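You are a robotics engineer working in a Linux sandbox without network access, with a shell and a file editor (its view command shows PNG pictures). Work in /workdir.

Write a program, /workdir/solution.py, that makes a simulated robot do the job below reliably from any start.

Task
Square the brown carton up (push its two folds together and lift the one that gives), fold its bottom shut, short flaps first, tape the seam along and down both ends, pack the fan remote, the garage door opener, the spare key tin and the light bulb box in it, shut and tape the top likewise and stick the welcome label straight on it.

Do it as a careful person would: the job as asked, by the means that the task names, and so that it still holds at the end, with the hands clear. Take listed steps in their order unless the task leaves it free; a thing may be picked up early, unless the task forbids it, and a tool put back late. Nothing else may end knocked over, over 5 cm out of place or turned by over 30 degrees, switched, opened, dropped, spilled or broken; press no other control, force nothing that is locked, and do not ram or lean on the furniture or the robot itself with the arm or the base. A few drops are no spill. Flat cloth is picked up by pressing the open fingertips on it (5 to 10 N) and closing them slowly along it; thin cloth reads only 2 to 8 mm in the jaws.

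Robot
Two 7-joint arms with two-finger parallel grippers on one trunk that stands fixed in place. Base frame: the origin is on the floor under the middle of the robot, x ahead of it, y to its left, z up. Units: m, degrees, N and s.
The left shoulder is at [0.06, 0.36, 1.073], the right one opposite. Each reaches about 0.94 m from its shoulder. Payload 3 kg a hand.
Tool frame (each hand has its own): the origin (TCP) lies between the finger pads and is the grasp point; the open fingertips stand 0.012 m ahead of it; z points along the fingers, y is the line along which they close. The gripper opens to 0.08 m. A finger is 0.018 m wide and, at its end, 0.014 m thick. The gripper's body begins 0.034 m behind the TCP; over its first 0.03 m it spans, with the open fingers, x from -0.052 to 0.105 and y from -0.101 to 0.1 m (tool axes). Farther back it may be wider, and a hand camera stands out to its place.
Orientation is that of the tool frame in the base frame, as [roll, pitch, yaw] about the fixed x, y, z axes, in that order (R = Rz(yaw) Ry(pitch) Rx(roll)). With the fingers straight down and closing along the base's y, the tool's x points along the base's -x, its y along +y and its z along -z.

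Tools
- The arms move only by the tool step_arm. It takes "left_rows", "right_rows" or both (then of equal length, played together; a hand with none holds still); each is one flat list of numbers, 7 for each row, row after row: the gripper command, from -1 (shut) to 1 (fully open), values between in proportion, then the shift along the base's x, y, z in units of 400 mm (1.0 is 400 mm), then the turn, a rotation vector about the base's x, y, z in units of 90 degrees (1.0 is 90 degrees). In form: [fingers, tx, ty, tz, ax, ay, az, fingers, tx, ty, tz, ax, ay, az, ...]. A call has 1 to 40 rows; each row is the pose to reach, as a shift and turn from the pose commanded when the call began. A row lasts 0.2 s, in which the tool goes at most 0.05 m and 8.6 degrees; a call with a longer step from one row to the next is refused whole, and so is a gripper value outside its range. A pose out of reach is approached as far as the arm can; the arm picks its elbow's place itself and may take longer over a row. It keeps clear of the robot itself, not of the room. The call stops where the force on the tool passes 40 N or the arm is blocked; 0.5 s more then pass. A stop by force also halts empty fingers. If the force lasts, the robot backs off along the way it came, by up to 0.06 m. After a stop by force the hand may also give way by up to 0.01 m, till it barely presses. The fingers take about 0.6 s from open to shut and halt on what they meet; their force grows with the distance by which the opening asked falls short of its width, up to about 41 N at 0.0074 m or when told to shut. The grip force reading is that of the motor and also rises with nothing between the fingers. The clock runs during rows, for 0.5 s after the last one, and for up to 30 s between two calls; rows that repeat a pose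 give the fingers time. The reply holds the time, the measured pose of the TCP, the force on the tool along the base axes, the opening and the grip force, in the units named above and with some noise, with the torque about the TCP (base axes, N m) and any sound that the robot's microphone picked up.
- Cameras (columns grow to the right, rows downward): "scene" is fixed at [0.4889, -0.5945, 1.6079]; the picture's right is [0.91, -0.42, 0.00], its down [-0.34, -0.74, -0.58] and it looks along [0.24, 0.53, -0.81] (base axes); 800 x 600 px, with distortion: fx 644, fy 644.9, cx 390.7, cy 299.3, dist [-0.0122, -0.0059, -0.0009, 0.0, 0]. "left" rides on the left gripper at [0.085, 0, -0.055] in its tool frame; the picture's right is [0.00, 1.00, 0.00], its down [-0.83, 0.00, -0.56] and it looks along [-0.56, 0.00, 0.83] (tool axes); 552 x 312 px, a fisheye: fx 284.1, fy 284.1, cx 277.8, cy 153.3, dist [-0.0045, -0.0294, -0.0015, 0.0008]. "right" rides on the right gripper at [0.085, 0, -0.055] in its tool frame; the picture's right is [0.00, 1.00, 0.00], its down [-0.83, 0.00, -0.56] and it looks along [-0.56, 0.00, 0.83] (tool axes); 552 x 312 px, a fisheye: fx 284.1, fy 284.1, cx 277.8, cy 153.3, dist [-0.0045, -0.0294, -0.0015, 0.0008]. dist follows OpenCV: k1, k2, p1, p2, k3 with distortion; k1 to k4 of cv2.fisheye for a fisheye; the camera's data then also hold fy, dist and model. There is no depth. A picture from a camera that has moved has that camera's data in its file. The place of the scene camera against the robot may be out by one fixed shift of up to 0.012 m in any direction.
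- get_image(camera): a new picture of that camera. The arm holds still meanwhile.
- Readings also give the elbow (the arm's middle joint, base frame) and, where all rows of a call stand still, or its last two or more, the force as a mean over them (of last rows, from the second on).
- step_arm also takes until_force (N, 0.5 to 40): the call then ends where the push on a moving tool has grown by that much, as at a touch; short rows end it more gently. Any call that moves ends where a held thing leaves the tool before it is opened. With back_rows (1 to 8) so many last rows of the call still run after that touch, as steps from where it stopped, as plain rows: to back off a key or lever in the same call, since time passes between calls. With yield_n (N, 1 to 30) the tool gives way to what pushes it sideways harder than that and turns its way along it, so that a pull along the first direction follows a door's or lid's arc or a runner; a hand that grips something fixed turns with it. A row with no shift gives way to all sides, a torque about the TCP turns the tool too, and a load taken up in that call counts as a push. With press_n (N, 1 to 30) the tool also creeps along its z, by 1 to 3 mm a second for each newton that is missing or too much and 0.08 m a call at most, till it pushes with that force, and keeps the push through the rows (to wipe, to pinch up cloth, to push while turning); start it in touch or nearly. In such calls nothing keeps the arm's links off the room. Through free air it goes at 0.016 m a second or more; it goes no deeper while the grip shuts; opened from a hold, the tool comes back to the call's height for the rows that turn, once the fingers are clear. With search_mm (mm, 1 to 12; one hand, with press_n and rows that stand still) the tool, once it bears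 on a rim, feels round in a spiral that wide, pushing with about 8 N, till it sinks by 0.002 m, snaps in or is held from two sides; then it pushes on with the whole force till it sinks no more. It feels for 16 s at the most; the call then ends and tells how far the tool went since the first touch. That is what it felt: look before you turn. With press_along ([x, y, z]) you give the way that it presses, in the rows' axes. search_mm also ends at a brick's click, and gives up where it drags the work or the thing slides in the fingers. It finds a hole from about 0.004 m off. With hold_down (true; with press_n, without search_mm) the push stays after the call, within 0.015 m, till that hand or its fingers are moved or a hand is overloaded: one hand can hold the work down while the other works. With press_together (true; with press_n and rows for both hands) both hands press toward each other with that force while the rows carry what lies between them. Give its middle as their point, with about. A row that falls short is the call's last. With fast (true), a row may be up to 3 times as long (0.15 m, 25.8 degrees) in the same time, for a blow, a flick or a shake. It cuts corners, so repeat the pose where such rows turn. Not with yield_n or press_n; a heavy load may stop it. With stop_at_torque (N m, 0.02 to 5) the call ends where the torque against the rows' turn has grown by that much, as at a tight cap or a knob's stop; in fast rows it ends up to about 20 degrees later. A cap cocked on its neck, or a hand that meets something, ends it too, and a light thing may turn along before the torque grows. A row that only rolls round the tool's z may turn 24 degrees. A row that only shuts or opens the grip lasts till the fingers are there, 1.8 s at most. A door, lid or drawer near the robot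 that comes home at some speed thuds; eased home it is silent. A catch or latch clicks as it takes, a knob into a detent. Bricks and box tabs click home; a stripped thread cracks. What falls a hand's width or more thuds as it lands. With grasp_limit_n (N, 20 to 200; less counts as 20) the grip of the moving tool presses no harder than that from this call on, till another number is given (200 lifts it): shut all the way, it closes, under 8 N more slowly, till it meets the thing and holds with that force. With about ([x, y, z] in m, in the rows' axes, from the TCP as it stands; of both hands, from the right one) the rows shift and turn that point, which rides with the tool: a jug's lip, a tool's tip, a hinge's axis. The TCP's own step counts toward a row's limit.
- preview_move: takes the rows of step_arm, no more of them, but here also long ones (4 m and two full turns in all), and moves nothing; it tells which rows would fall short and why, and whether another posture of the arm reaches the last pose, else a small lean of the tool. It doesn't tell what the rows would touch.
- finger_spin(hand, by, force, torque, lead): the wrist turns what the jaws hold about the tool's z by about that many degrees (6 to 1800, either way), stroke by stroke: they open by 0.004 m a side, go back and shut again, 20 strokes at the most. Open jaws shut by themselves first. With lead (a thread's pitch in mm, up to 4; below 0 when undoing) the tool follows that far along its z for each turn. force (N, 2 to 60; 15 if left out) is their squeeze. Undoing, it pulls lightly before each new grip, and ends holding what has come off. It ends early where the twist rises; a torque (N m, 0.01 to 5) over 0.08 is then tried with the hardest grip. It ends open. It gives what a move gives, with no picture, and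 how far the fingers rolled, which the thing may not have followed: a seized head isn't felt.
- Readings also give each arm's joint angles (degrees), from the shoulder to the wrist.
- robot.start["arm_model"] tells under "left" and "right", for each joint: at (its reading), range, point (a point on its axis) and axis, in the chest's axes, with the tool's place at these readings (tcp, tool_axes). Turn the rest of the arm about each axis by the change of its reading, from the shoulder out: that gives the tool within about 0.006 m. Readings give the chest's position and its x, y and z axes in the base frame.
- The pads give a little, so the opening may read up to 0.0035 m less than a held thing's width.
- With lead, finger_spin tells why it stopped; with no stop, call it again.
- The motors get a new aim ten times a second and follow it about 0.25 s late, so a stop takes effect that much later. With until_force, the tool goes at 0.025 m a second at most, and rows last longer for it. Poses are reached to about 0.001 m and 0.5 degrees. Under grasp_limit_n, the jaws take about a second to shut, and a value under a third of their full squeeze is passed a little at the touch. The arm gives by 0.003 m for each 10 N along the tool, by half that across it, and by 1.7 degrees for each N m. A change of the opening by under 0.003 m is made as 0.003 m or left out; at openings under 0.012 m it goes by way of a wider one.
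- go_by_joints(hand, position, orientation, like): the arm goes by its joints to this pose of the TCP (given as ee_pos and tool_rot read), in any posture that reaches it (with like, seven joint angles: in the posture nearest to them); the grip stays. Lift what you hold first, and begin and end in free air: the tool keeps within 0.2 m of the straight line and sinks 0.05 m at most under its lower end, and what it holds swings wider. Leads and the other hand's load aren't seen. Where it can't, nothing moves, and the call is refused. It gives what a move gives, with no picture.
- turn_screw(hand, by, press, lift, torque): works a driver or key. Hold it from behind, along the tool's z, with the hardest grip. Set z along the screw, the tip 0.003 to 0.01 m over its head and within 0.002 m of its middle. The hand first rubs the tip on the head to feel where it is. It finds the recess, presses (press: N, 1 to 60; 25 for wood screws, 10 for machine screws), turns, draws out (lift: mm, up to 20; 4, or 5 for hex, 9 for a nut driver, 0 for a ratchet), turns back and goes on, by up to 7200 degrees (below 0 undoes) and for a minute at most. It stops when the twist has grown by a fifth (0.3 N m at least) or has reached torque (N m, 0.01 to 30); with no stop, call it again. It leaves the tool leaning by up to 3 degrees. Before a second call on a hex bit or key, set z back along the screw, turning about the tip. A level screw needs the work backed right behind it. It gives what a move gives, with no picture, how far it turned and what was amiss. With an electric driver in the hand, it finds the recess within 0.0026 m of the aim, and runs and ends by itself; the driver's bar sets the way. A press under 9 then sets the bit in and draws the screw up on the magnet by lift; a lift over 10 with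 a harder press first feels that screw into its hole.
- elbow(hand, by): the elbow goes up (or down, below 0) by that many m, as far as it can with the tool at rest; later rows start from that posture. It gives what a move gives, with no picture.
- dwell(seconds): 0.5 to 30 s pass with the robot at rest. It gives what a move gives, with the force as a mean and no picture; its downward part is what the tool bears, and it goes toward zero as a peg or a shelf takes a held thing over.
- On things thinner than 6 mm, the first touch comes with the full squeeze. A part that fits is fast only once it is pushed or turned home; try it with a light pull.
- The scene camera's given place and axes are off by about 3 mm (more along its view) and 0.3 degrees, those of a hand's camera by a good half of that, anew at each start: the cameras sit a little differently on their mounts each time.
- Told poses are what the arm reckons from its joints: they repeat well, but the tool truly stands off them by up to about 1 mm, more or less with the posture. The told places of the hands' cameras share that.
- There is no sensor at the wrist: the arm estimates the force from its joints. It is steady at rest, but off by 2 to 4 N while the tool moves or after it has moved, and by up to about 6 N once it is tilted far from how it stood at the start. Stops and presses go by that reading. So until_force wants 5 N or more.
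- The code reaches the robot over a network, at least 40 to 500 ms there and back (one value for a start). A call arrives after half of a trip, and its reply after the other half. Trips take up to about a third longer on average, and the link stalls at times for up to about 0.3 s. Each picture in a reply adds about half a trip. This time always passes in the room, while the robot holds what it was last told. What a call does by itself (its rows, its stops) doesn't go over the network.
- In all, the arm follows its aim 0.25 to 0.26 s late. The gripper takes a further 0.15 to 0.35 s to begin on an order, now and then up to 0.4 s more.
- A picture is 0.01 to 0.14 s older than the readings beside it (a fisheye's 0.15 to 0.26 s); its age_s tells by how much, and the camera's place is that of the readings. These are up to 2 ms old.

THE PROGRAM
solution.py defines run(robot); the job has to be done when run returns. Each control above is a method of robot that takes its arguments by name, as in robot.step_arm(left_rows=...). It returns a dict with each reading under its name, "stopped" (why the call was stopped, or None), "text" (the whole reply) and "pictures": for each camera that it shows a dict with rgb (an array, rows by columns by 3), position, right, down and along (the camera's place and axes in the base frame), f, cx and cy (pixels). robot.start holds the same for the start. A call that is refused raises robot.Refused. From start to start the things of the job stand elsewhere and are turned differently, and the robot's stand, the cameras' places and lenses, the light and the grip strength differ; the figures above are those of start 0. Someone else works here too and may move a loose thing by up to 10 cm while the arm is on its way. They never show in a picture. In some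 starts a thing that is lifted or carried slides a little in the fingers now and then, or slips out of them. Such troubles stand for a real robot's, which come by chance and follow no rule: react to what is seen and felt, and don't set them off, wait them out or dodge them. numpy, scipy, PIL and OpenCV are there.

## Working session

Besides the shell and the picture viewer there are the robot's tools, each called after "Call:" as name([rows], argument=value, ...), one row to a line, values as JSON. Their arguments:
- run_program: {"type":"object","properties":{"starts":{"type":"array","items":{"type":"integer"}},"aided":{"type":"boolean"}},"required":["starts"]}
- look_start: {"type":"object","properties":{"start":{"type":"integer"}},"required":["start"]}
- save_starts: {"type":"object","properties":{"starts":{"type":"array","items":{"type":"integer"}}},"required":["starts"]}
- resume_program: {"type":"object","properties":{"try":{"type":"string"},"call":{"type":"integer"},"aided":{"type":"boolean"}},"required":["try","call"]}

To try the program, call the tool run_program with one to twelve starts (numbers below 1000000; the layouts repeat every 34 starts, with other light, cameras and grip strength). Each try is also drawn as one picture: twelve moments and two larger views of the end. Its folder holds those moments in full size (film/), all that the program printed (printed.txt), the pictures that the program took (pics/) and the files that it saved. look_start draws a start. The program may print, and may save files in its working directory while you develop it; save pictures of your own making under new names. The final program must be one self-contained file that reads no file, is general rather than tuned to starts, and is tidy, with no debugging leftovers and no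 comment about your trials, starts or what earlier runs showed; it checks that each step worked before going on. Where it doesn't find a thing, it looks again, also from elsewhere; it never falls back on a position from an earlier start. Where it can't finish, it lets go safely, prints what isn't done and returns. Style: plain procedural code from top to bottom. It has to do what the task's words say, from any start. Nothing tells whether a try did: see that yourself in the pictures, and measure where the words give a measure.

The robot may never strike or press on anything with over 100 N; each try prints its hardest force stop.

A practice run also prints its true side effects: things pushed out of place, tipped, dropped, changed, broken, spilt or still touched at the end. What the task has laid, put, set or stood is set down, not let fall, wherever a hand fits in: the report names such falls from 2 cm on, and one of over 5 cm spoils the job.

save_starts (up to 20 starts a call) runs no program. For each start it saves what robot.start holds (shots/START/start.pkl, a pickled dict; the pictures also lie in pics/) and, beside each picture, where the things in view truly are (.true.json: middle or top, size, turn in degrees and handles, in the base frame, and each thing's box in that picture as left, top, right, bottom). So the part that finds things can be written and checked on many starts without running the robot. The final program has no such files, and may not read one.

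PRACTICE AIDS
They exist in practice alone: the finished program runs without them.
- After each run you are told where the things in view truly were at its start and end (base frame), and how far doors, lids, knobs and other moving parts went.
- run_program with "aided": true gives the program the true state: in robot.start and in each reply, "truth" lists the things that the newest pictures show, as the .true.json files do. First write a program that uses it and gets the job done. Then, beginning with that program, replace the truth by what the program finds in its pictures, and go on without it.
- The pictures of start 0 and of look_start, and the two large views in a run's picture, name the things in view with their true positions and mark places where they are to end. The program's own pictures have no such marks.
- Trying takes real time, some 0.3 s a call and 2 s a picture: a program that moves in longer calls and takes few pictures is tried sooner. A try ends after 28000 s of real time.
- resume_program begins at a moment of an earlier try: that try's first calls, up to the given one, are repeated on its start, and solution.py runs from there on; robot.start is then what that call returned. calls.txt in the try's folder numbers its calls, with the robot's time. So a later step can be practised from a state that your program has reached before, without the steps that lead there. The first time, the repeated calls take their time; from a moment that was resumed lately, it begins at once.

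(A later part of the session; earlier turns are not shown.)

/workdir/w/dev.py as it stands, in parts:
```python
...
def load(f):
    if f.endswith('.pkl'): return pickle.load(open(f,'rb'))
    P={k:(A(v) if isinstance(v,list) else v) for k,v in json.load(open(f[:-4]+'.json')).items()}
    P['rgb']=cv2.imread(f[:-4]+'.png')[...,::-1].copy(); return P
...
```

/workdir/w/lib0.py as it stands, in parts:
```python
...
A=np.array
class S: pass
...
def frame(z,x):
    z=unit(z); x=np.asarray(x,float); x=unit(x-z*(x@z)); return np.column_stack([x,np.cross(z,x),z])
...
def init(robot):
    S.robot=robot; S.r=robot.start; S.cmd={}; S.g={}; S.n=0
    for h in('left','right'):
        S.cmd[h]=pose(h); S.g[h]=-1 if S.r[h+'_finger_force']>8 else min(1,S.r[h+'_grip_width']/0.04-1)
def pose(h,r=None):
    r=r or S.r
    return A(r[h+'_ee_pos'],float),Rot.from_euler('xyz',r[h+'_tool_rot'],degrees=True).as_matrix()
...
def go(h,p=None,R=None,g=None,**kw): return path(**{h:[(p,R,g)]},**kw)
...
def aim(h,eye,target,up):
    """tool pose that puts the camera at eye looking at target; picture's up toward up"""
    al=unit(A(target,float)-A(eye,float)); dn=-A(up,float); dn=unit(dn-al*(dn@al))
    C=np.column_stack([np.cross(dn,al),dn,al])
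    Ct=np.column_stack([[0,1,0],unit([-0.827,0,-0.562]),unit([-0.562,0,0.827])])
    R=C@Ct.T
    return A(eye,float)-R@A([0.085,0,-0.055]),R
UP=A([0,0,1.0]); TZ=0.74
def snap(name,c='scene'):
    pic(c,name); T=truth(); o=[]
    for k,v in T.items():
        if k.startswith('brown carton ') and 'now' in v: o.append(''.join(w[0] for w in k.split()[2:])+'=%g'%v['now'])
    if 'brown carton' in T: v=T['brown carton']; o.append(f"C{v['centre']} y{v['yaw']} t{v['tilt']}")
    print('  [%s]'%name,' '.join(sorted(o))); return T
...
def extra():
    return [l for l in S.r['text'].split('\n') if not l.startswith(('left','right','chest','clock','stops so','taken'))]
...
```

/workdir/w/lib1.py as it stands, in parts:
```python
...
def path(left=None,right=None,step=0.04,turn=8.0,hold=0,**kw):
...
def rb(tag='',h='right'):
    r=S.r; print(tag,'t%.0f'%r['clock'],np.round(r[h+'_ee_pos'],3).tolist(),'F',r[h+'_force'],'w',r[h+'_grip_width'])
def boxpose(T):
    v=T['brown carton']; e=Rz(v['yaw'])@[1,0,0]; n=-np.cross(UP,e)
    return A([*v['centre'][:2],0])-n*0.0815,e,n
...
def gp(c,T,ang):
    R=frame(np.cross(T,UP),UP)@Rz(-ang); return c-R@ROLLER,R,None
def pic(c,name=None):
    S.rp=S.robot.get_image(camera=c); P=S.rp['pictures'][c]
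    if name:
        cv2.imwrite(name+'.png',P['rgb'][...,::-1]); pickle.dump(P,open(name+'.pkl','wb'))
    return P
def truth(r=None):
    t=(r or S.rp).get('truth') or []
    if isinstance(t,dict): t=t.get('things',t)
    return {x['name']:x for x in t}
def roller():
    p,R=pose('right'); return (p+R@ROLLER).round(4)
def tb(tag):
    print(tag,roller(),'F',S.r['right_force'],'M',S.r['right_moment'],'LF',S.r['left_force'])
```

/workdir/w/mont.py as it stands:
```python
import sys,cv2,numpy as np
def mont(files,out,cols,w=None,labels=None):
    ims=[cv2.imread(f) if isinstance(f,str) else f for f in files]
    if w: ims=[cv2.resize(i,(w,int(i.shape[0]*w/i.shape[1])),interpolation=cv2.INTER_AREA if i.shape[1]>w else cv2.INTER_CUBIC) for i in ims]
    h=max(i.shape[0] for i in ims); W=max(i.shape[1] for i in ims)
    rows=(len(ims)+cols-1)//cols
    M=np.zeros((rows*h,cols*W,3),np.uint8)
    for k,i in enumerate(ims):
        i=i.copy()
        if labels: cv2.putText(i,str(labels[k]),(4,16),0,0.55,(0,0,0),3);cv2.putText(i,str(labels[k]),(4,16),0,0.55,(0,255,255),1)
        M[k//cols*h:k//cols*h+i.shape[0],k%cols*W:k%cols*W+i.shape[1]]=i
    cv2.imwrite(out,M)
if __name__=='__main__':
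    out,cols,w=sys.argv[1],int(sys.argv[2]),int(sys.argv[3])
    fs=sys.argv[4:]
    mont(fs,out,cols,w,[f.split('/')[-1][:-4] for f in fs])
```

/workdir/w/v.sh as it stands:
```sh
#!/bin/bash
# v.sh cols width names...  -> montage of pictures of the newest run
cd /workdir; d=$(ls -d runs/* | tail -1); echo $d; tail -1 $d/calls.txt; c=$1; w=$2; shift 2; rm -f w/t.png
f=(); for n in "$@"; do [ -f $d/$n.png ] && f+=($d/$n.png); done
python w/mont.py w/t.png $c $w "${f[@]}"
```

View /workdir/start0/pics/000_scene.png

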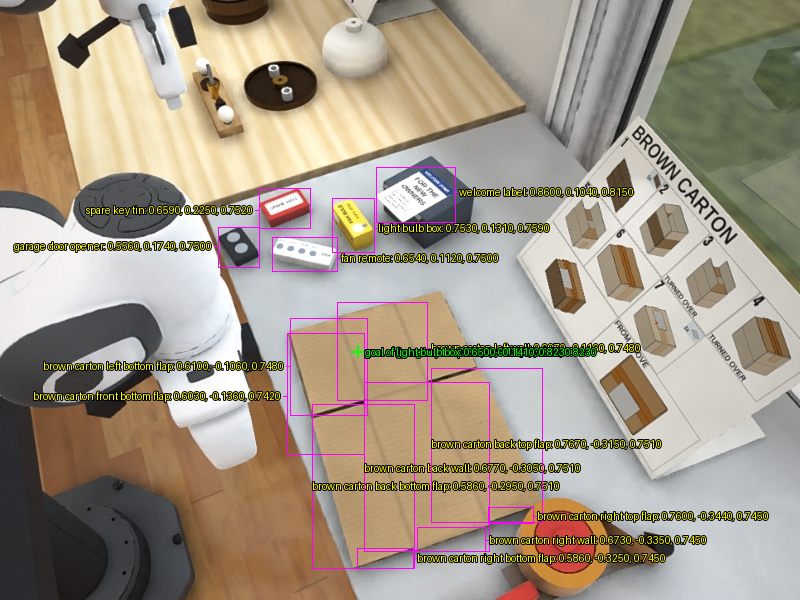

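```bash
cd /workdir; ls runs/032_start19 runs/031_start19; cat runs/031_start19/printed.txt; tail -30 runs/031_start19/calls.txt | cut -c1-200; cat runs/032_start19/printed.txt; python - <<'E'
import json
t=json.load(open('/workdir/shots/19/pics/000_scene.true.json'))
for x in t['things']: print(json.dumps(x)[:420])
E
```

```text
runs/031_start19:
a.pkl
a.png
b.pkl
b.png
c.pkl
c.png
calls.txt
d.pkl
d.png
film
film.png
pics
printed.txt
solution.py

runs/032_start19:
c0.pkl
c0.png
c1.pkl
c1.png
c2.pkl
c2.png
c3.pkl
c3.png
c4.pkl
c4.png
calls.txt
far.pkl
far.png
film
film.png
pics
printed.txt
solution.py
x.pkl
x.png
hold [ 0.4935 -0.2005  0.9339] F [-1.2, -0.4, 6.6] M [-0.36, -0.62, -0.19] LF [-2.6, -0.8, 6.8]
edge [ 0.4509 -0.1992  0.9291] F [-0.6, 1.2, -1.0] M [-0.16, -0.09, -0.09] LF [-2.7, -0.9, 7.3]
round [ 0.4474 -0.198   0.9231] F [-4.0, 2.3, -1.0] M [-0.19, 0.05, -0.26] LF [-2.3, 0.2, 7.9]
   off right [ 0.008 -0.001  0.01 ] 5 [-70.7, -28.2, 61.7, 172.2, 87.0, 117.3, -41.3]
down [ 0.4463 -0.198   0.8715] F [-2.5, 0.7, -1.0] M [-0.33, 0.17, 0.0] LF [-0.9, 0.1, 7.4]
[-70.7, -28.2, 61.7, 172.2, 87.0, 117.3, -41.3]
  [a] C[0.572, -0.281, 0.871] y1.0 t90 bbf=90.3 btf=-0.2 bw=90 fbf=90.2 ftf=2.1 lbf=90.4 ltf=0 lw=90 rbf=90.6 rw=90
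55 [ 0.446  -0.198   0.8743] F [-2.4, 1.1, -3.6] M [-0.16, 0.07, -0.23] LF [-0.7, 0.0, 7.2]
50 [ 0.4462 -0.1977  0.8759] F [-4.3, 0.6, -2.5] M [-0.2, 0.03, -0.44] LF [-1.0, 0.3, 7.5]
45 [ 0.4439 -0.198   0.8766] F [-5.0, -0.2, -3.7] M [-0.13, 0.18, -0.37] LF [-0.6, 0.2, 7.4]
   off right [ 0.009 -0.001  0.01 ] 5 [-68.4, -30.9, 57.5, 164.0, 91.0, 119.7, -4.3]
40 [ 0.4418 -0.1984  0.8767] F [-6.9, 0.1, -4.1] M [-0.12, 0.42, -0.42] LF [-0.6, -0.1, 7.3]
   off right [ 0.008 -0.001  0.01 ] 5 [-69.6, -30.0, 58.5, 161.8, 91.5, 119.4, 2.1]
35 [ 0.4405 -0.1984  0.8781] F [-7.7, 1.3, -1.6] M [-0.17, 0.56, -0.29] LF [0.6, -0.3, 7.3]
   off right [ 0.008 -0.001  0.01 ] 5 [-70.3, -28.2, 59.1, 159.4, 91.9, 117.9, 8.8]
30 [ 0.4388 -0.1988  0.8792] F [-8.6, 0.8, -1.9] M [-0.18, 0.58, -0.44] LF [1.3, -0.7, 7.7]
   off right [ 0.007 -0.001  0.011] 6 [-72.0, -26.3, 60.9, 156.8, 92.1, 116.7, 14.9]
25 [ 0.438  -0.1981  0.8813] F [-9.2, 0.7, 2.7] M [-0.26, 0.66, -0.22] LF [1.8, -0.5, 7.8]
  [b] C[0.573, -0.28, 0.871] y1.0 t90 bbf=90.3 btf=0.5 bw=90 fbf=90.2 ftf=1.3 ltf=0 lw=90 rbf=90.6 rw=90
away [ 0.414  -0.1973  0.8816] F [0.6, -1.0, -2.9] M [0.01, -0.2, 0.01] LF [0.9, -1.1, 7.8]
away [ 0.3942 -0.1973  0.9318] F [-0.3, -1.2, -2.2] M [-0.27, -0.14, -0.22] LF [0.2, -1.6, 8.3]
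  [c] C[0.572, -0.281, 0.871] y1.0 t90 bbf=90.3 btf=0.1 bw=90 fbf=90.2 ftf=1.4 lbf=90.4 ltf=0 lw=90
  [d] C[0.572, -0.281, 0.871] y1.0 t90 bbf=90.3 btf=0.1 bw=90 fbf=90.2 ftf=1.4 lbf=90.4 ltf=0 lw=90 rbf=90.6 rw=90
163 237.3 s get_image
164 238.4 s step_arm
165 243.1 s step_arm
166 243.2 s get_image
167 246.1 s step_arm
168 246.2 s get_image
169 249.0 s step_arm
170 249.2 s get_image
171 252.6 s step_arm
172 252.7 s get_image
173 253.9 s step_arm
174 256.1 s step_arm
175 259.0 s step_arm
176 260.9 s step_arm
177 263.5 s step_arm
178 263.6 s get_image
179 265.4 s step_arm
180 266.6 s step_arm
181 267.8 s step_arm
182 269.0 s step_arm
183 270.2 s step_arm
184 271.4 s step_arm
185 272.6 s step_arm
186 272.7 s get_image
187 274.8 s step_arm
188 276.8 s step_arm
189 277.8 s step_arm
190 280.6 s step_arm
191 280.6 s get_image
192 280.8 s get_image
  [far] C[0.57, -0.279, 0.871] y1.0 t90 bbf=90.3 btf=1 bw=90 fbf=90.2 lbf=90.4 lw=90 rbf=90.6 rtf=-0 rw=90
0 [ 0.472  -0.1981  0.9337] F [2.3, 0.2, 12.2] M [-0.2, -1.24, 0.01] LF [-1.6, -1.2, 0.4]
1 [ 0.4593 -0.1982  0.934 ] F [-0.7, 0.4, 11.2] M [-0.03, -1.1, -0.18] LF [-1.5, -1.2, 0.5]
2 [ 0.4565 -0.1984  0.9333] F [0.2, 0.3, 14.6] M [-0.12, -1.47, -0.02] LF [-1.5, -1.2, 0.4]
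3 [ 0.455  -0.1979  0.9322] F [0.9, 0.0, 11.8] M [-0.24, -1.34, 0.02] LF [-1.3, -1.1, 0.2]
4 [ 0.4546 -0.1979  0.9315] F [-0.4, 0.2, 11.1] M [-0.38, -1.4, -0.01] LF [-1.3, -1.1, 0.2]
  [x] C[0.564, -0.279, 0.876] y1.0 t90 bbf=90.3 btf=1.1 bw=90 fbf=90.2 ftf=0.8 lbf=90.4 ltf=0 lw=90
{"name": "brown carton", "centre": [0.634, -0.133, 0.742], "size": [0.22, 0.101, 0.004], "yaw": -83.0, "tilt": 0, "foot_top_z": [0.74, 0.743]}
{"name": "fan remote", "centre": [0.723, 0.176, 0.75], "size": [0.105, 0.04, 0.02], "yaw": -26.0, "tilt": 0, "foot_top_z": [0.74, 0.76], "box": [276, 235, 334, 262]}
{"name": "brown carton inside", "top": [0.59, -0.139, 0.823], "size": [0.208, 0.148], "yaw": -83.0}
{"name": "garage door opener", "centre": [0.478, 0.138, 0.75], "size": [0.07, 0.045, 0.02], "yaw": 42.0, "tilt": 0, "foot_top_z": [0.74, 0.76], "box": [177, 296, 217, 331]}
{"name": "spare key tin", "centre": [0.593, 0.082, 0.752], "size": [0.08, 0.05, 0.024], "yaw": 43.0, "tilt": 0, "foot_top_z": [0.74, 0.764], "box": [253, 279, 293, 319]}
{"name": "light bulb box", "centre": [0.679, 0.067, 0.759], "size": [0.085, 0.038, 0.038], "yaw": -82.0, "tilt": 0, "foot_top_z": [0.74, 0.778], "box": [295, 258, 346, 303]}
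{"name": "welcome label", "centre": [0.821, 0.051, 0.815], "size": [0.076, 0.114, 0.0], "yaw": -100.0, "tilt": 0, "foot_top_z": [0.814, 0.816], "box": [349, 216, 422, 247]}
{"name": "globe bulb", "centre": [0.53, 0.438, 0.772], "size": [0.031, 0.031, 0.049], "yaw": -90.0, "tilt": 0, "foot_top_z": [0.747, 0.796], "box": [134, 207, 152, 227]}
{"name": "brown carton back bottom flap", "centre": [0.564, -0.304, 0.751], "handles": [[0.536, -0.343, 0.751]], "moves": "turns", "axis": [0.13, -0.99, 0.0], "pivot": [0.604, -0.298, 0.751], "now": 0.0, "shut_open": [90.0, 0.0], "box": [338, 389, 502, 511]}
{"name": "brown carton back wall", "centre": [0.654, -0.292, 0.751], "moves": "turns", "axis": [-0.99, -0.13, 0.0], "pivot": [0.668, -0.401, 0.749], "now": 178.0, "shut_open": [90.0, 0.0], "box": [376, 351, 546, 471]}
{"name": "brown carton right bottom flap", "centre": [0.571, -0.333, 0.745], "handles": [[0.536, -0.312, 0.744]], "moves": "turns", "axis": [-0.13, 0.99, -0.03], "pivot": [0.612, -0.328, 0.745], "now": -0.0, "shut_open": [90.0, 0.0], "box": [373, 447, 502, 511]}
{"name": "brown carton right wall", "centre": [0.658, -0.322, 0.745], "moves": "turns", "axis": [-0.99, -0.13, 0.0], "pivot": [0.648, -0.242, 0.743], "now": 2.0, "shut_open": [90.0, 0.0], "box": [506, 428, 544, 471]}
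{"name": "finial nut", "centre": [0.53, 0.482, 0.774], "size": [0.022, 0.022, 0.029], "yaw": -90.0, "tilt": 0, "foot_top_z": [0.76, 0.789], "box": [129, 203, 139, 218]}
{"name": "brown carton back top flap", "centre": [0.745, -0.28, 0.751], "handles": [[0.777, -0.276, 0.751]], "moves": "turns", "axis": [-0.13, 0.99, 0.0], "pivot": [0.705, -0.285, 0.751], "now": 0.0, "shut_open": [90.0, 0.0], "box": [423, 326, 573, 423]}
{"name": "center post", "centre": [0.53, 0.525, 0.791], "size": [0.022, 0.022, 0.094], "yaw": -90.0, "tilt": 0, "foot_top_z": [0.744, 0.838], "box": [115, 172, 130, 209]}
{"name": "brown carton right top flap", "centre": [0.745, -0.311, 0.745], "handles": [[0.777, -0.306, 0.745]], "moves": "turns", "axis": [0.13, -0.99, 0.03], "pivot": [0.705, -0.316, 0.745], "now": -0.0, "shut_open": [90.0, 0.0], "box": [545, 393, 571, 423]}
```

```bash
cd /workdir; cat > w/e1.py <<'E'
def run(robot):
    init(robot); top=0.924; e=A([1.,0,0]); C=A([0.569,-0.198,0])
    R=frame(-UP-A([0,.35,0]),[0,1,0]); T=C+e*0.06+UP*top-R[:,2]*0.012
    path(left=[(T+A([0,0.08,0.1]),R,0.0),(T+UP*0.015,None,None)]); go('left',T-UP*0.004,step=0.005,hold=2); tb('hold'); rb('l','left')
    d=e*0.05
    path(left=[(S.cmd['left'][0]+d,None,None)],right=[(S.cmd['right'][0]+d,None,None)],step=0.01,hold=1); tb('shift')
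    C,e,n=boxpose(snap('s','left')); print(C,e); print(list(truth()))
    E=C-e*0.11375+UP*top
    go('right',*gp(E+e*0.01+UP*0.008,-e,40),step=0.006,turn=4,hold=1); tb('pre')
    for f,a in((0,45),(30,52),(60,58),(90,65)):
        fr=math.radians(f); go('right',*gp(E+0.0085*(UP*math.cos(fr)-e*math.sin(fr)),-e,a),step=0.003,turn=4,hold=1); tb(f)
    for d in(0.015,0.03,0.05):
        go('right',*gp(E-e*0.0085-UP*d,-e,65),step=0.005,hold=1); tb(d)
    print(S.r['right_joint angles']); snap('a','left'); snap('b')
E
cat w/lib0.py w/lib1.py w/e1.py > solution.py
```

```text
(no output)
```

Call:
resume_program(try="runs/030_start19", call=172, aided=true)

```text
start 19: the program ran to its end; ended at 276 s after 14 calls; force stops 0; side effects: ho carton back bottom is still touched; ho gun is still touched; picture: runs/033_start19/film.png
truly, at the start (base frame, m): brown carton middle [0.634, -0.133, 0.742], turned -83.0 degrees; fan remote middle [0.723, 0.176, 0.75], turned -26.0 degrees; brown carton inside top [0.59, -0.139, 0.823], turned -83.0 degrees; garage door opener middle [0.478, 0.138, 0.75], turned 42.0 degrees; spare key tin middle [0.593, 0.082, 0.752], turned 43.0 degrees; light bulb box middle [0.679, 0.067, 0.759], turned -82.0 degrees; welcome label middle [0.821, 0.051, 0.815], turned -100.0 degrees; globe bulb middle [0.53, 0.438, 0.772], turned -90.0 degrees; brown carton back bottom flap middle [0.564, -0.304, 0.751], turned to 0.0 degrees (shut 90.0, open 0.0); brown carton back wall middle [0.654, -0.292, 0.751], turned to 178.0 degrees (shut 90.0, open 0.0); brown carton right bottom flap middle [0.571, -0.333, 0.745], turned to -0.0 degrees (shut 90.0, open 0.0); brown carton right wall middle [0.658, -0.322, 0.745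], turned to 2.0 degrees (shut 90.0, open 0.0); finial nut middle [0.53, 0.482, 0.774], turned -90.0 degrees; brown carton back top flap middle [0.745, -0.28, 0.751], turned to 0.0 degrees (shut 90.0, open 0.0); center post middle [0.53, 0.525, 0.791], turned -90.0 degrees; brown carton right top flap middle [0.745, -0.311, 0.745], turned to -0.0 degrees (shut 90.0, open 0.0)
truly, at the end (base frame, m): brown carton middle [0.617, -0.283, 0.871], turned 1.0 degrees; brown carton inside top [0.616, -0.202, 0.916], turned 1.0 degrees; garage door opener middle [0.478, 0.138, 0.75], turned 42.0 degrees; spare key tin middle [0.593, 0.082, 0.752], turned 43.0 degrees; brown carton right bottom flap middle [0.687, -0.2, 0.918], turned to 90.7 degrees (shut 90.0, open 0.0); red tape gun middle [0.385, -0.21, 0.978], turned -3.0 degrees; brown carton back bottom flap middle [0.615, -0.16, 0.922], turned to 90.3 degrees (shut 90.0, open 0.0); brown carton front bottom flap middle [0.617, -0.243, 0.922], turned to 90.2 degrees (shut 90.0, open 0.0); brown carton right wall middle [0.728, -0.199, 0.871], turned to 90.0 degrees (shut 90.0, open 0.0); brown carton back wall middle [0.614, -0.12, 0.871], turned to 90.0 degrees (shut 90.0, open 0.0); brown carton back top flap middle [0.614, -0.119, 0.78], turned to -0.7 degrees (shut 90.0, open 0.0); brown carton left wall middle [0.504, -0.204, 0.871], turned to 90.0 degrees (shut 90.0, open 0.0); brown carton front top flap middle [0.617, -0.282, 0.78], turned to 1.8 degrees (shut 90.0, open 0.0); brown carton left top flap middle [0.504, -0.204, 0.784], turned to 0.0 degrees (shut 90.0, open 0.0); label feeder middle [0.846, 0.047, 0.777], turned -100.0 degrees; carton leaflet middle [0.992, -0.344, 0.873], turned -94.0 degrees
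truly, parts that move: brown carton back bottom flap turns from 90 (shut) to 0 (open) degrees: 0 at the start, 0 to 90.4 on the way, 90.3 at the end; brown carton back wall turns from 90 (shut) to 0 (open) degrees: 178 at the start, 90 to 178 on the way, 90 at the end; brown carton right bottom flap turns from 90 (shut) to 0 (open) degrees: -0 at the start, -0 to 90.7 on the way, 90.7 at the end; brown carton right wall turns from 90 (shut) to 0 (open) degrees: 2 at the start, 2 to 90 on the way, 90 at the end; brown carton back top flap turns from 90 (shut) to 0 (open) degrees: 0 at the start, -1.2 to 1 on the way, -0.7 at the end; brown carton right top flap turns from 90 (shut) to 0 (open) degrees: -0 at the start, -0 to -0 on the way, -0 at the end; brown carton front bottom flap turns from 90 (shut) to 0 (open) degrees: 90.2 at the start, 90.2 to 90.2 on the way, 90.2 at the end; brown carton left bottom flap turns from 90 (shut) to 0 (open) degrees: 90.4 at the start, 90.4 to 90.7 on the way, 90.7 at the end
   !! the left forearm leant on something, up to 18 N
hold [ 0.494  -0.2033  0.9339] F [-2.9, -4.7, 6.6] M [-0.17, -0.51, -0.61] LF [0.0, -2.0, 1.9]
l t256 [0.631, -0.194, 0.937] F [0.0, -2.0, 1.9] w 0.0398
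   !! the left forearm leant on something, up to 14 N
shift [ 0.5445 -0.2053  0.9337] F [-0.3, -5.3, 6.9] M [-0.23, -0.59, -1.02] LF [-4.7, -0.8, 5.9]
  [s] C[0.617, -0.284, 0.871] y1.0 t90 bbf=90.3 btf=-1 bw=90 fbf=90.2 ftf=2.2 lbf=90.7 ltf=0 lw=90 rbf=90.7 rw=90
[ 0.61557763 -0.20251241  0.        ] [0.9998477  0.01745241 0.        ]
['brown carton', 'brown carton inside', 'garage door opener', 'brown carton right bottom flap', 'red tape gun', 'brown carton back bottom flap', 'brown carton front bottom flap', 'brown carton right wall', 'brown carton back wall', 'brown carton left bottom flap', 'brown carton back top flap', 'brown carton left wall', 'brown carton front top flap', 'brown carton left top flap', 'label feeder', 'carton leaflet']
   !! the left forearm leant on something, up to 10 N
pre [ 0.5128 -0.2026  0.9335] F [-0.7, 0.2, 6.7] M [-0.03, -1.13, -0.13] LF [-2.1, -1.3, 9.2]
0 [ 0.4976 -0.2047  0.9283] F [-0.7, 0.8, 0.9] M [-0.27, -0.14, 0.11] LF [-2.3, -0.6, 9.4]
30 [ 0.4954 -0.2056  0.9278] F [-0.5, -0.3, -0.4] M [-0.31, -0.12, -0.02] LF [-2.0, -0.7, 9.3]
60 [ 0.492  -0.2056  0.9245] F [0.4, 0.5, -1.6] M [-0.23, -0.11, -0.03] LF [-2.2, -0.5, 9.6]
90 [ 0.4907 -0.2044  0.9203] F [-2.3, 0.3, -0.6] M [-0.26, -0.03, -0.08] LF [-1.8, -0.5, 9.5]
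0.015 [ 0.4906 -0.2041  0.905 ] F [-1.5, 1.4, -0.7] M [-0.32, -0.01, 0.04] LF [-1.7, -0.7, 9.4]
0.03 [ 0.4907 -0.2042  0.8894] F [-3.0, 0.2, -0.3] M [-0.38, 0.09, -0.03] LF [-1.4, -1.1, 9.3]
0.05 [ 0.4908 -0.2045  0.8699] F [-2.7, 0.2, -0.9] M [-0.51, 0.05, -0.06] LF [-1.3, -0.8, 9.4]
[-18.9, -5.2, 6.8, 165.2, 77.7, 95.2, -44.7]
  [a] C[0.617, -0.283, 0.871] y1.0 t90 bbf=90.3 btf=-0.7 bw=90 fbf=90.2 ftf=1.8 lbf=90.7 ltf=0 lw=90 rbf=90.7 rw=90
  [b] C[0.617, -0.283, 0.871] y1.0 t90 bbf=90.3 btf=-0.7 bw=90 fbf=90.2 ftf=1.8 ltf=0 rbf=90.7 rw=90
```

```bash
cd /workdir; w/v.sh 2 800 a b
```

```text
runs/033_start19
186 276.0 s get_image
```

View /workdir/w/t.png

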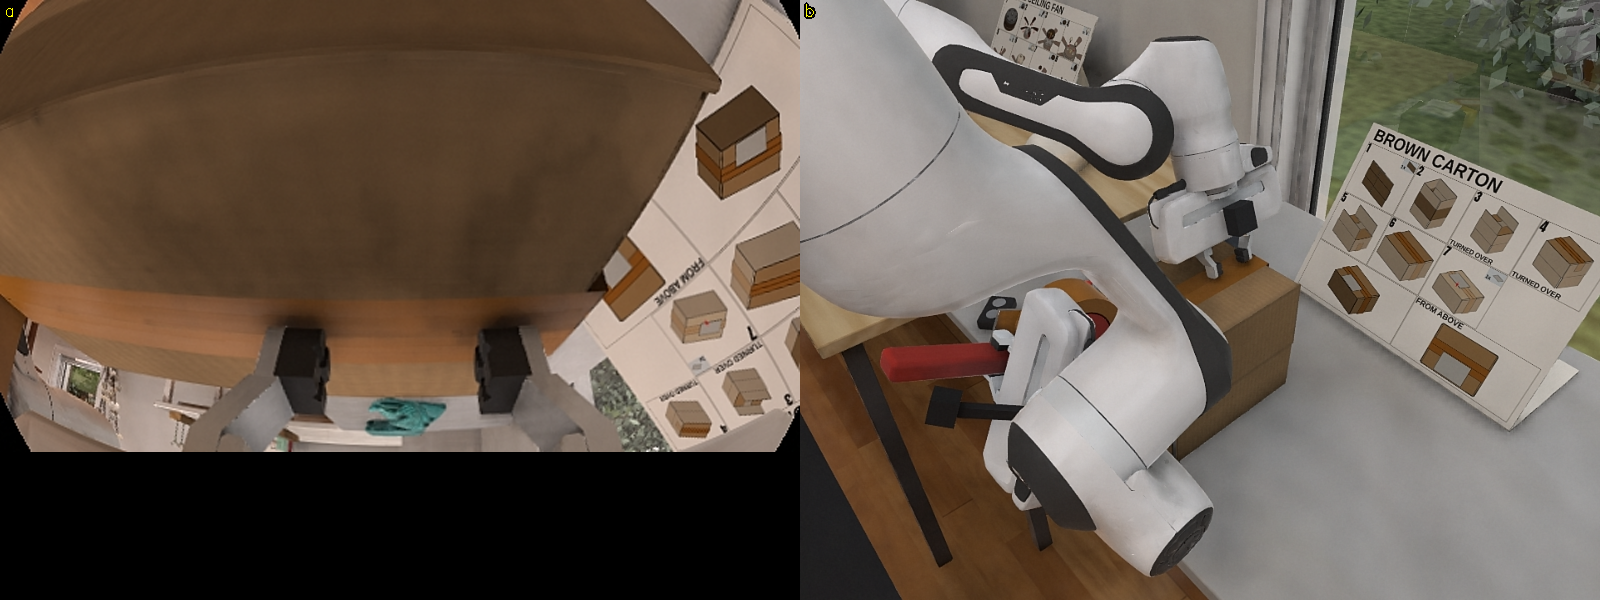

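```bash
cd /workdir; cat > w/e1.py <<'E'
def run(robot):
    init(robot); top=0.924; e=A([1.,0,0]); C=A([0.6156,-0.2025,0])
    E=C-e*0.11375+UP*top
    go('left',S.cmd['left'][0]+A([0,0.03,0.1]))
    p,R=aim('left',[0.47,-0.06,0.97],[0.5,-0.2,0.89],-UP)
    path(left=[([0.56,-0.0,1.05],None,None),(p,R,None)]); snap('a','left'); tb(0)
    go('right',*gp(E-e*0.006-UP*0.054,-e,65),step=0.005,hold=1); tb(1); snap('b','left')
    for k,a in enumerate((55,45,38,30)):
        go('right',*gp(E-e*0.008-UP*0.054,-e,a),step=0.005,turn=4,hold=1); tb(a); pic('left',f'c{k}')
    go('right',S.cmd['right'][0]-e*0.04); tb('away'); snap('d','left')
E
cat w/lib0.py w/lib1.py w/e1.py > solution.py
```

```text
(no output)
```

Call:
resume_program(try="runs/033_start19", call=186, aided=true)

```text
start 19: the program ran to its end; ended at 292 s after 15 calls; force stops 0; side effects: ho gun is still touched; picture: runs/034_start19/film.png
truly, at the start (base frame, m): brown carton middle [0.634, -0.133, 0.742], turned -83.0 degrees; fan remote middle [0.723, 0.176, 0.75], turned -26.0 degrees; brown carton inside top [0.59, -0.139, 0.823], turned -83.0 degrees; garage door opener middle [0.478, 0.138, 0.75], turned 42.0 degrees; spare key tin middle [0.593, 0.082, 0.752], turned 43.0 degrees; light bulb box middle [0.679, 0.067, 0.759], turned -82.0 degrees; welcome label middle [0.821, 0.051, 0.815], turned -100.0 degrees; globe bulb middle [0.53, 0.438, 0.772], turned -90.0 degrees; brown carton back bottom flap middle [0.564, -0.304, 0.751], turned to 0.0 degrees (shut 90.0, open 0.0); brown carton back wall middle [0.654, -0.292, 0.751], turned to 178.0 degrees (shut 90.0, open 0.0); brown carton right bottom flap middle [0.571, -0.333, 0.745], turned to -0.0 degrees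 (shut 90.0, open 0.0); brown carton right wall middle [0.658, -0.322, 0.745], turned to 2.0 degrees (shut 90.0, open 0.0); finial nut middle [0.53, 0.482, 0.774], turned -90.0 degrees; brown carton back top flap middle [0.745, -0.28, 0.751], turned to 0.0 degrees (shut 90.0, open 0.0); center post middle [0.53, 0.525, 0.791], turned -90.0 degrees; brown carton right top flap middle [0.745, -0.311, 0.745], turned to -0.0 degrees (shut 90.0, open 0.0)
truly, at the end (base frame, m): brown carton middle [0.626, -0.282, 0.871], turned 1.0 degrees; brown carton inside top [0.624, -0.2, 0.916], turned 1.0 degrees; garage door opener middle [0.478, 0.138, 0.75], turned 42.0 degrees; red tape gun middle [0.426, -0.207, 1.019], turned -9.0 degrees; brown carton left bottom flap middle [0.553, -0.201, 0.918], turned to 90.7 degrees (shut 90.0, open 0.0); brown carton left wall middle [0.512, -0.202, 0.871], turned to 90.0 degrees (shut 90.0, open 0.0); brown carton back bottom flap middle [0.623, -0.159, 0.922], turned to 90.3 degrees (shut 90.0, open 0.0); brown carton back wall middle [0.622, -0.118, 0.871], turned to 90.0 degrees (shut 90.0, open 0.0); brown carton front bottom flap middle [0.625, -0.241, 0.922], turned to 90.2 degrees (shut 90.0, open 0.0); brown carton left top flap middle [0.512, -0.202, 0.784], turned to 0.0 degrees (shut 90.0, open 0.0); brown carton back top flap middle [0.622, -0.118, 0.78], turned to 0.2 degrees (shut 90.0, open 0.0); brown carton front top flap middle [0.626, -0.281, 0.78], turned to 1.0 degrees (shut 90.0, open 0.0); label feeder middle [0.846, 0.047, 0.777], turned -100.0 degrees
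truly, parts that move: brown carton back bottom flap turns from 90 (shut) to 0 (open) degrees: 0 at the start, 0 to 90.4 on the way, 90.3 at the end; brown carton back wall turns from 90 (shut) to 0 (open) degrees: 178 at the start, 90 to 178 on the way, 90 at the end; brown carton right bottom flap turns from 90 (shut) to 0 (open) degrees: -0 at the start, -0 to 90.7 on the way, 90.7 at the end; brown carton right wall turns from 90 (shut) to 0 (open) degrees: 2 at the start, 2 to 90 on the way, 90 at the end; brown carton back top flap turns from 90 (shut) to 0 (open) degrees: 0 at the start, -1.2 to 1 on the way, 0.2 at the end; brown carton right top flap turns from 90 (shut) to 0 (open) degrees: -0 at the start, -0 to -0 on the way, -0 at the end; brown carton front bottom flap turns from 90 (shut) to 0 (open) degrees: 90.2 at the start, 90.2 to 90.2 on the way, 90.2 at the end; brown carton left bottom flap turns from 90 (shut) to 0 (open) degrees: 90.4 at the start, 90.4 to 90.7 on the way, 90.7 at the end
  [a] C[0.618, -0.282, 0.871] y1.0 t90 bbf=90.3 btf=0.2 bw=90 fbf=90.2 ftf=1 lbf=90.7 ltf=0 lw=90
0 [ 0.4916 -0.2039  0.8701] F [-1.5, 0.7, -1.8] M [-0.2, -0.13, -0.21] LF [0.8, -1.0, 1.3]
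1 [ 0.4961 -0.203   0.8703] F [-1.3, -1.6, -2.0] M [-0.27, -0.17, -0.19] LF [-0.9, -0.4, 0.8]
  [b] C[0.624, -0.282, 0.871] y1.0 t90 bbf=90.3 btf=0.2 bw=90 fbf=90.2 ftf=1 lbf=90.7 ltf=0 lw=90
55 [ 0.494  -0.2027  0.8707] F [-2.6, 0.3, -2.0] M [-0.22, -0.01, -0.39] LF [-0.7, -0.5, 0.8]
45 [ 0.4943 -0.2049  0.8704] F [-2.6, 0.0, -4.7] M [-0.16, 0.0, -0.31] LF [-1.1, 0.6, 2.3]
38 [ 0.4905 -0.2043  0.8673] F [-9.8, -3.0, -5.7] M [-0.49, 0.24, -0.42] LF [5.1, 1.7, 4.8]
30 [ 0.4897 -0.2038  0.8689] F [-14.2, -2.6, -2.5] M [-0.29, 0.17, -0.36] LF [9.1, 2.0, 0.2]
away [ 0.4554 -0.2032  0.8702] F [-1.9, -2.6, -1.9] M [-0.04, -0.21, -0.25] LF [0.7, 1.1, 1.3]
  [d] C[0.626, -0.282, 0.871] y1.0 t90 bbf=90.3 btf=0.2 bw=90 fbf=90.2 ftf=1 lbf=90.7 ltf=0 lw=90
```

```bash
cd /workdir; w/v.sh 3 660 a b c1 c2 c3 d
```

```text
runs/034_start19
201 292.3 s get_image
```

View /workdir/w/t.png

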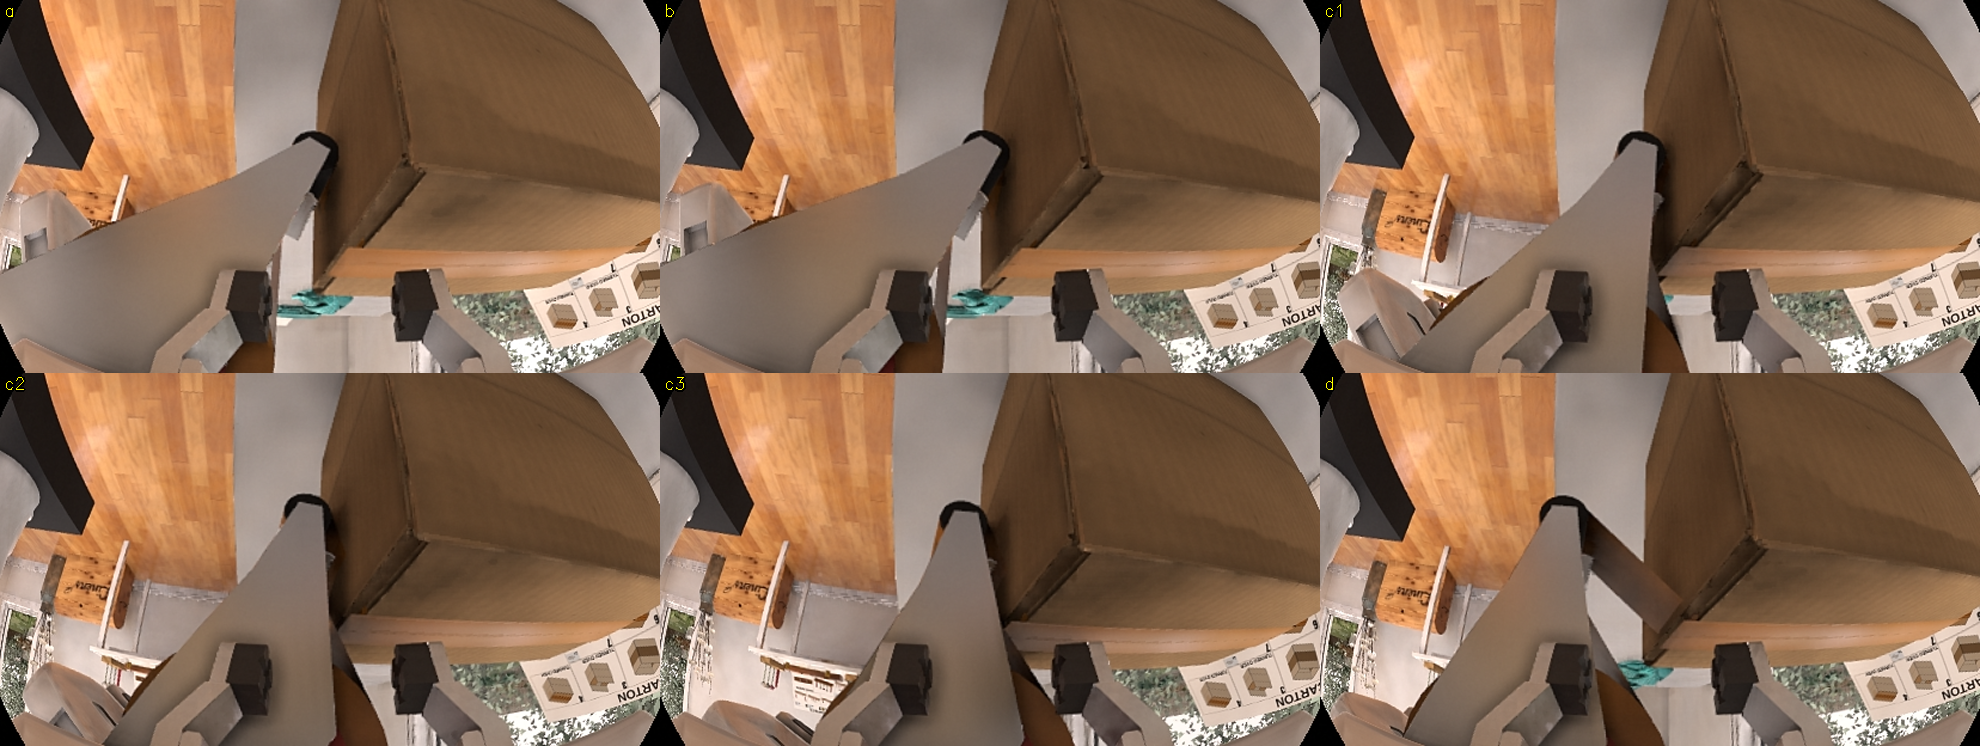

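```bash
cd /workdir
cat > w/e1.py <<'E'
def sync(h): S.cmd[h]=pose(h)
def run(robot):
    init(robot); top=0.924; e=A([1.,0,0]); C=A([0.569,-0.198,0]); m=A([0,1.,0])
    R=frame(-UP-m,m); T=C+e*0.0+m*0.06+UP*top+UP*0.006-R[:,2]*0.012
    path(left=[(T+A([0,0.1,0.08]),R,0.6),(T+UP*0.012,None,None)]); rb('l','left')
    go('left',T,press_n=20,press_along=[0,0,-1],hold_down=True,hold=8); rb('l','left'); print(extra())
    d=e*0.05
    path(left=[(S.cmd['left'][0]+d,None,None)],right=[(S.cmd['right'][0]+d,None,None)],step=0.01,hold=1); tb('shift'); rb('l','left')
    go('left',press_n=20,press_along=[0,0,-1],hold_down=True,hold=8); rb('l','left')
    C,e,n=boxpose(snap('s','left')); print(C,e)
    E=C-e*0.11375+UP*top
    z=roller()[2]-top
    go('right',*gp(E+e*0.004+UP*z,-e,45),step=0.006,turn=4,hold=1,press_n=8,press_along=[0,0,-1]); tb('pre')
    go('right',*gp(E-e*0.008+UP*0.003,-e,55),step=0.003,turn=4,hold=2,press_n=8,press_along=[0.7,0,-0.7]); tb('corner')
    x=(roller()-E)@e
    go('right',*gp(E-e*0.011-UP*0.012,-e,62),step=0.004,turn=4,hold=2,press_n=8,press_along=[1,0,0]); tb('wall')
    x=(roller()-E)@e
    go('right',*gp(E+e*x-UP*0.055,-e,62),step=0.005,turn=4,hold=1,press_n=8,press_along=[1,0,0]); tb('down'); snap('a','left')
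    x=(roller()-E)@e
    for a in(50,42,36,30):
        go('right',*gp(E+e*x-UP*0.055,-e,a),step=0.005,turn=4,hold=1); tb(a); print(extra())
    go('right',S.cmd['right'][0]-e*0.04); tb('away'); 
    go('left',S.cmd['left'][0]+A([0,0.05,0.08]))
    p,R=aim('left',[0.43,-0.04,0.97],[0.5,-0.2,0.89],-UP)
    path(left=[(p,R,None)]); snap('d','left')
E
cat w/lib0.py w/lib1.py w/e1.py > solution.py
```

```text
(no output)
```

Call:
resume_program(try="runs/030_start19", call=172, aided=true)

```text
start 19: the program ran to its end; ended at 289 s after 18 calls; force stops 0; side effects: ho gun is still touched; picture: runs/035_start19/film.png
truly, at the start (base frame, m): brown carton middle [0.634, -0.133, 0.742], turned -83.0 degrees; fan remote middle [0.723, 0.176, 0.75], turned -26.0 degrees; brown carton inside top [0.59, -0.139, 0.823], turned -83.0 degrees; garage door opener middle [0.478, 0.138, 0.75], turned 42.0 degrees; spare key tin middle [0.593, 0.082, 0.752], turned 43.0 degrees; light bulb box middle [0.679, 0.067, 0.759], turned -82.0 degrees; welcome label middle [0.821, 0.051, 0.815], turned -100.0 degrees; globe bulb middle [0.53, 0.438, 0.772], turned -90.0 degrees; brown carton back bottom flap middle [0.564, -0.304, 0.751], turned to 0.0 degrees (shut 90.0, open 0.0); brown carton back wall middle [0.654, -0.292, 0.751], turned to 178.0 degrees (shut 90.0, open 0.0); brown carton right bottom flap middle [0.571, -0.333, 0.745], turned to -0.0 degrees (shut 90.0, open 0.0); brown carton right wall middle [0.658, -0.322, 0.745], turned to 2.0 degrees (shut 90.0, open 0.0); finial nut middle [0.53, 0.482, 0.774], turned -90.0 degrees; brown carton back top flap middle [0.745, -0.28, 0.751], turned to 0.0 degrees (shut 90.0, open 0.0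); center post middle [0.53, 0.525, 0.791], turned -90.0 degrees; brown carton right top flap middle [0.745, -0.311, 0.745], turned to -0.0 degrees (shut 90.0, open 0.0)
truly, at the end (base frame, m): brown carton middle [0.591, -0.276, 0.871], turned 3.0 degrees; brown carton inside top [0.586, -0.194, 0.916], turned 3.0 degrees; light bulb box middle [0.681, 0.067, 0.759], turned -80.0 degrees; welcome label middle [0.821, 0.051, 0.815], turned -100.0 degrees; red tape gun middle [0.382, -0.202, 1.018], turned -2.0 degrees; brown carton left bottom flap middle [0.515, -0.198, 0.918], turned to 90.4 degrees (shut 90.0, open 0.0); brown carton left wall middle [0.475, -0.2, 0.871], turned to 90.0 degrees (shut 90.0, open 0.0); brown carton back bottom flap middle [0.584, -0.153, 0.922], turned to 90.3 degrees (shut 90.0, open 0.0); brown carton back wall middle [0.582, -0.112, 0.871], turned to 90.0 degrees (shut 90.0, open 0.0); brown carton front bottom flap middle [0.589, -0.235, 0.922], turned to 90.1 degrees (shut 90.0, open 0.0); brown carton left top flap middle [0.475, -0.2, 0.784], turned to 0.0 degrees (shut 90.0, open 0.0); brown carton right bottom flap middle [0.657, -0.19, 0.918], turned to 90.6 degrees (shut 90.0, open 0.0); brown carton back top flap middle [0.582, -0.114, 0.78], turned to 2.0 degrees (shut 90.0, open 0.0); brown carton right wall middle [0.698, -0.188, 0.871], turned to 90.0 degrees (shut 90.0, open 0.0); brown carton front top flap middle [0.591, -0.276, 0.78], turned to -0.6 degrees (shut 90.0, open 0.0)
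truly, parts that move: brown carton back bottom flap turns from 90 (shut) to 0 (open) degrees: 0 at the start, 0 to 90.3 on the way, 90.3 at the end; brown carton back wall turns from 90 (shut) to 0 (open) degrees: 178 at the start, 90 to 178 on the way, 90 at the end; brown carton right bottom flap turns from 90 (shut) to 0 (open) degrees: -0 at the start, -0 to 90.6 on the way, 90.6 at the end; brown carton right wall turns from 90 (shut) to 0 (open) degrees: 2 at the start, 2 to 90 on the way, 90 at the end; brown carton back top flap turns from 90 (shut) to 0 (open) degrees: 0 at the start, 0 to 3.1 on the way, 2 at the end; brown carton right top flap turns from 90 (shut) to 0 (open) degrees: -0 at the start, -0 to -0 on the way, -0 at the end; brown carton front bottom flap turns from 90 (shut) to 0 (open) degrees: 90.2 at the start, 90.1 to 90.2 on the way, 90.1 at the end; brown carton left bottom flap turns from 90 (shut) to 0 (open) degrees: 90.4 at the start, 90.4 to 90.4 on the way, 90.4 at the end
l t255 [0.569, -0.13, 0.95] F [-0.8, -2.8, 2.4] w 0.0637
l t257 [0.57, -0.13, 0.938] F [0.4, -2.7, 19.8] w 0.0637
[]
shift [ 0.5427 -0.1994  0.9339] F [-4.3, 2.0, 8.6] M [-0.32, -0.59, -0.32] LF [0.1, -2.2, 21.5]
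l t259 [0.62, -0.13, 0.938] F [0.1, -2.2, 21.5] w 0.0637
l t262 [0.62, -0.13, 0.938] F [0.1, -2.3, 19.9] w 0.0637
  [s] C[0.57, -0.279, 0.871] y1.0 t90 bbf=90.3 btf=0.6 bw=90 fbf=90.2 ftf=1.3 lbf=90.4 ltf=0 lw=90 rtf=-0 rw=90
[ 0.56857763 -0.19751241  0.        ] [0.9998477  0.01745241 0.        ]
pre [ 0.4545 -0.1994  0.9328] F [-1.0, 0.5, -0.6] M [-0.28, -0.11, -0.14] LF [-0.1, -2.4, 20.5]
corner [ 0.4511 -0.1995  0.9277] F [-5.0, 0.3, 2.5] M [-0.05, -0.31, -0.18] LF [0.3, -2.5, 20.7]
wall [ 0.4518 -0.1983  0.9194] F [-10.7, -0.7, 15.6] M [-0.33, -1.5, 0.03] LF [-0.5, -2.1, 19.4]
down [ 0.4488 -0.2005  0.859 ] F [-1.2, -1.0, -0.3] M [-0.53, -0.1, -0.09] LF [-2.5, -2.2, 19.6]
  [a] C[0.591, -0.275, 0.871] y3.0 t90 bbf=90.3 btf=3.1 bw=90 fbf=90.2 ftf=-0.8 lbf=90.4 ltf=0 lw=90 rtf=-0 rw=90
50 [ 0.4509 -0.1995  0.8706] F [-2.2, -0.2, -2.9] M [-0.13, -0.17, -0.34] LF [-2.0, -1.5, 20.5]
[]
42 [ 0.4512 -0.2005  0.8706] F [-1.8, 0.3, -4.3] M [-0.12, -0.11, -0.32] LF [-2.3, -1.2, 20.3]
[]
36 [ 0.4507 -0.2008  0.8702] F [-1.8, -1.0, -3.0] M [-0.09, -0.16, -0.39] LF [-2.2, -0.7, 20.3]
[]
30 [ 0.4503 -0.2     0.8697] F [-3.4, -0.2, -1.3] M [-0.3, -0.15, -0.43] LF [-2.0, -1.1, 19.1]
[]
away [ 0.4106 -0.2016  0.8688] F [-1.3, -0.2, -2.3] M [-0.22, -0.16, -0.14] LF [-1.9, -1.4, 18.8]
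  [d] C[0.591, -0.276, 0.871] y3.0 t90 bbf=90.3 btf=2 bw=90 fbf=90.1 ftf=-0.6 lbf=90.4 ltf=0 lw=90
```

```bash
cd /workdir; w/v.sh 3 660 s a d
```

```text
runs/035_start19
190 288.7 s get_image
```

View /workdir/w/t.png

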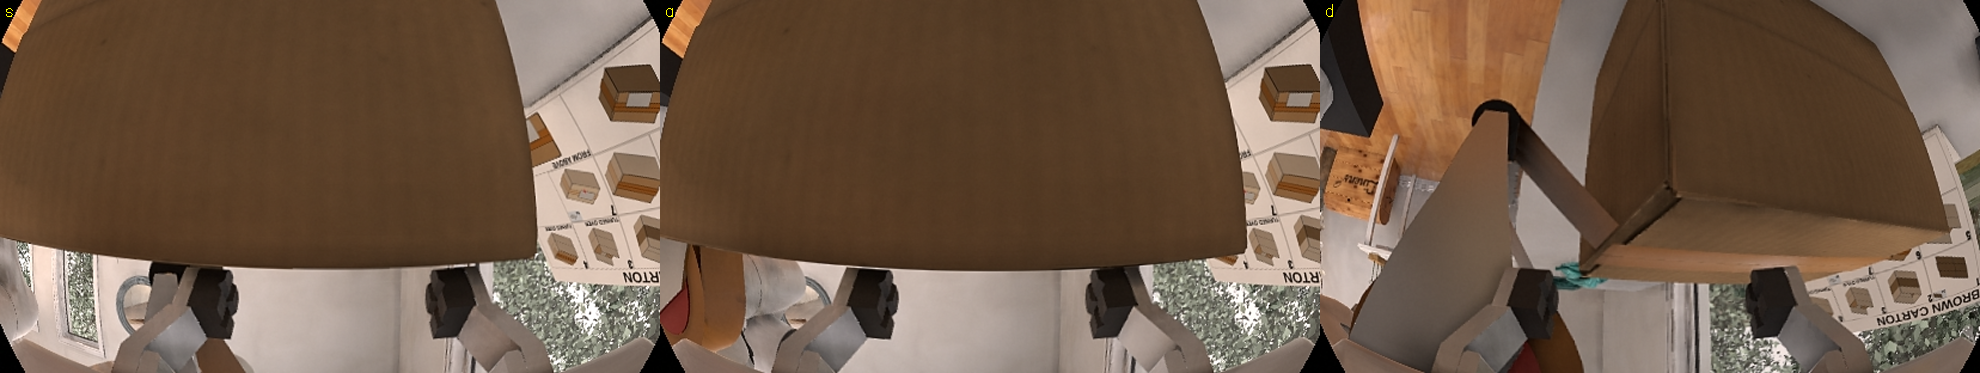

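```bash
cd /workdir; cat > w/e1.py <<'E'
def run(robot):
    init(robot); top=0.924; e=A([1.,0,0]); m=A([0,1.,0])
    go('left',S.cmd['left'][0]+UP*0.06); go('right',S.cmd['right'][0]+A([0,-0.15,0.1]))
    C,_,_=boxpose(snap('s','left'))
    def lean(d,a): return -UP*math.cos(math.radians(a))+d*math.sin(math.radians(a))
    for nm,R,g in(('y10',frame(lean(-m,10),m),0.0),('y25',frame(lean(-m,25),m),0.0),('y45',frame(lean(-m,45),m),0.0),('x25',frame(lean(e,25),e),0.0),('s25',frame(lean(-m,25),e),-1)):
        T=C+m*0.06+UP*(top+0.01)-R[:,2]*0.012
        if nm=='x25': T=T-m*0.05
        path(left=[(S.cmd['left'][0]+UP*0.05,None,None),(T+UP*0.05,R,g),(T,None,None)])
        go('left',press_n=15,press_along=[0,0,-1],hold_down=True,hold=8); rb(nm,'left')
        p=S.cmd['left'][0]
        go('left',p+e*0.015,step=0.003); rb('  +','left'); C1,_,_=boxpose(snap('s','left'))
        go('left',p,step=0.003); rb('  -','left'); C,_,_=boxpose(snap('s','left'))
E
cat w/lib0.py w/lib1.py w/e1.py > solution.py
```

```text
(no output)
```

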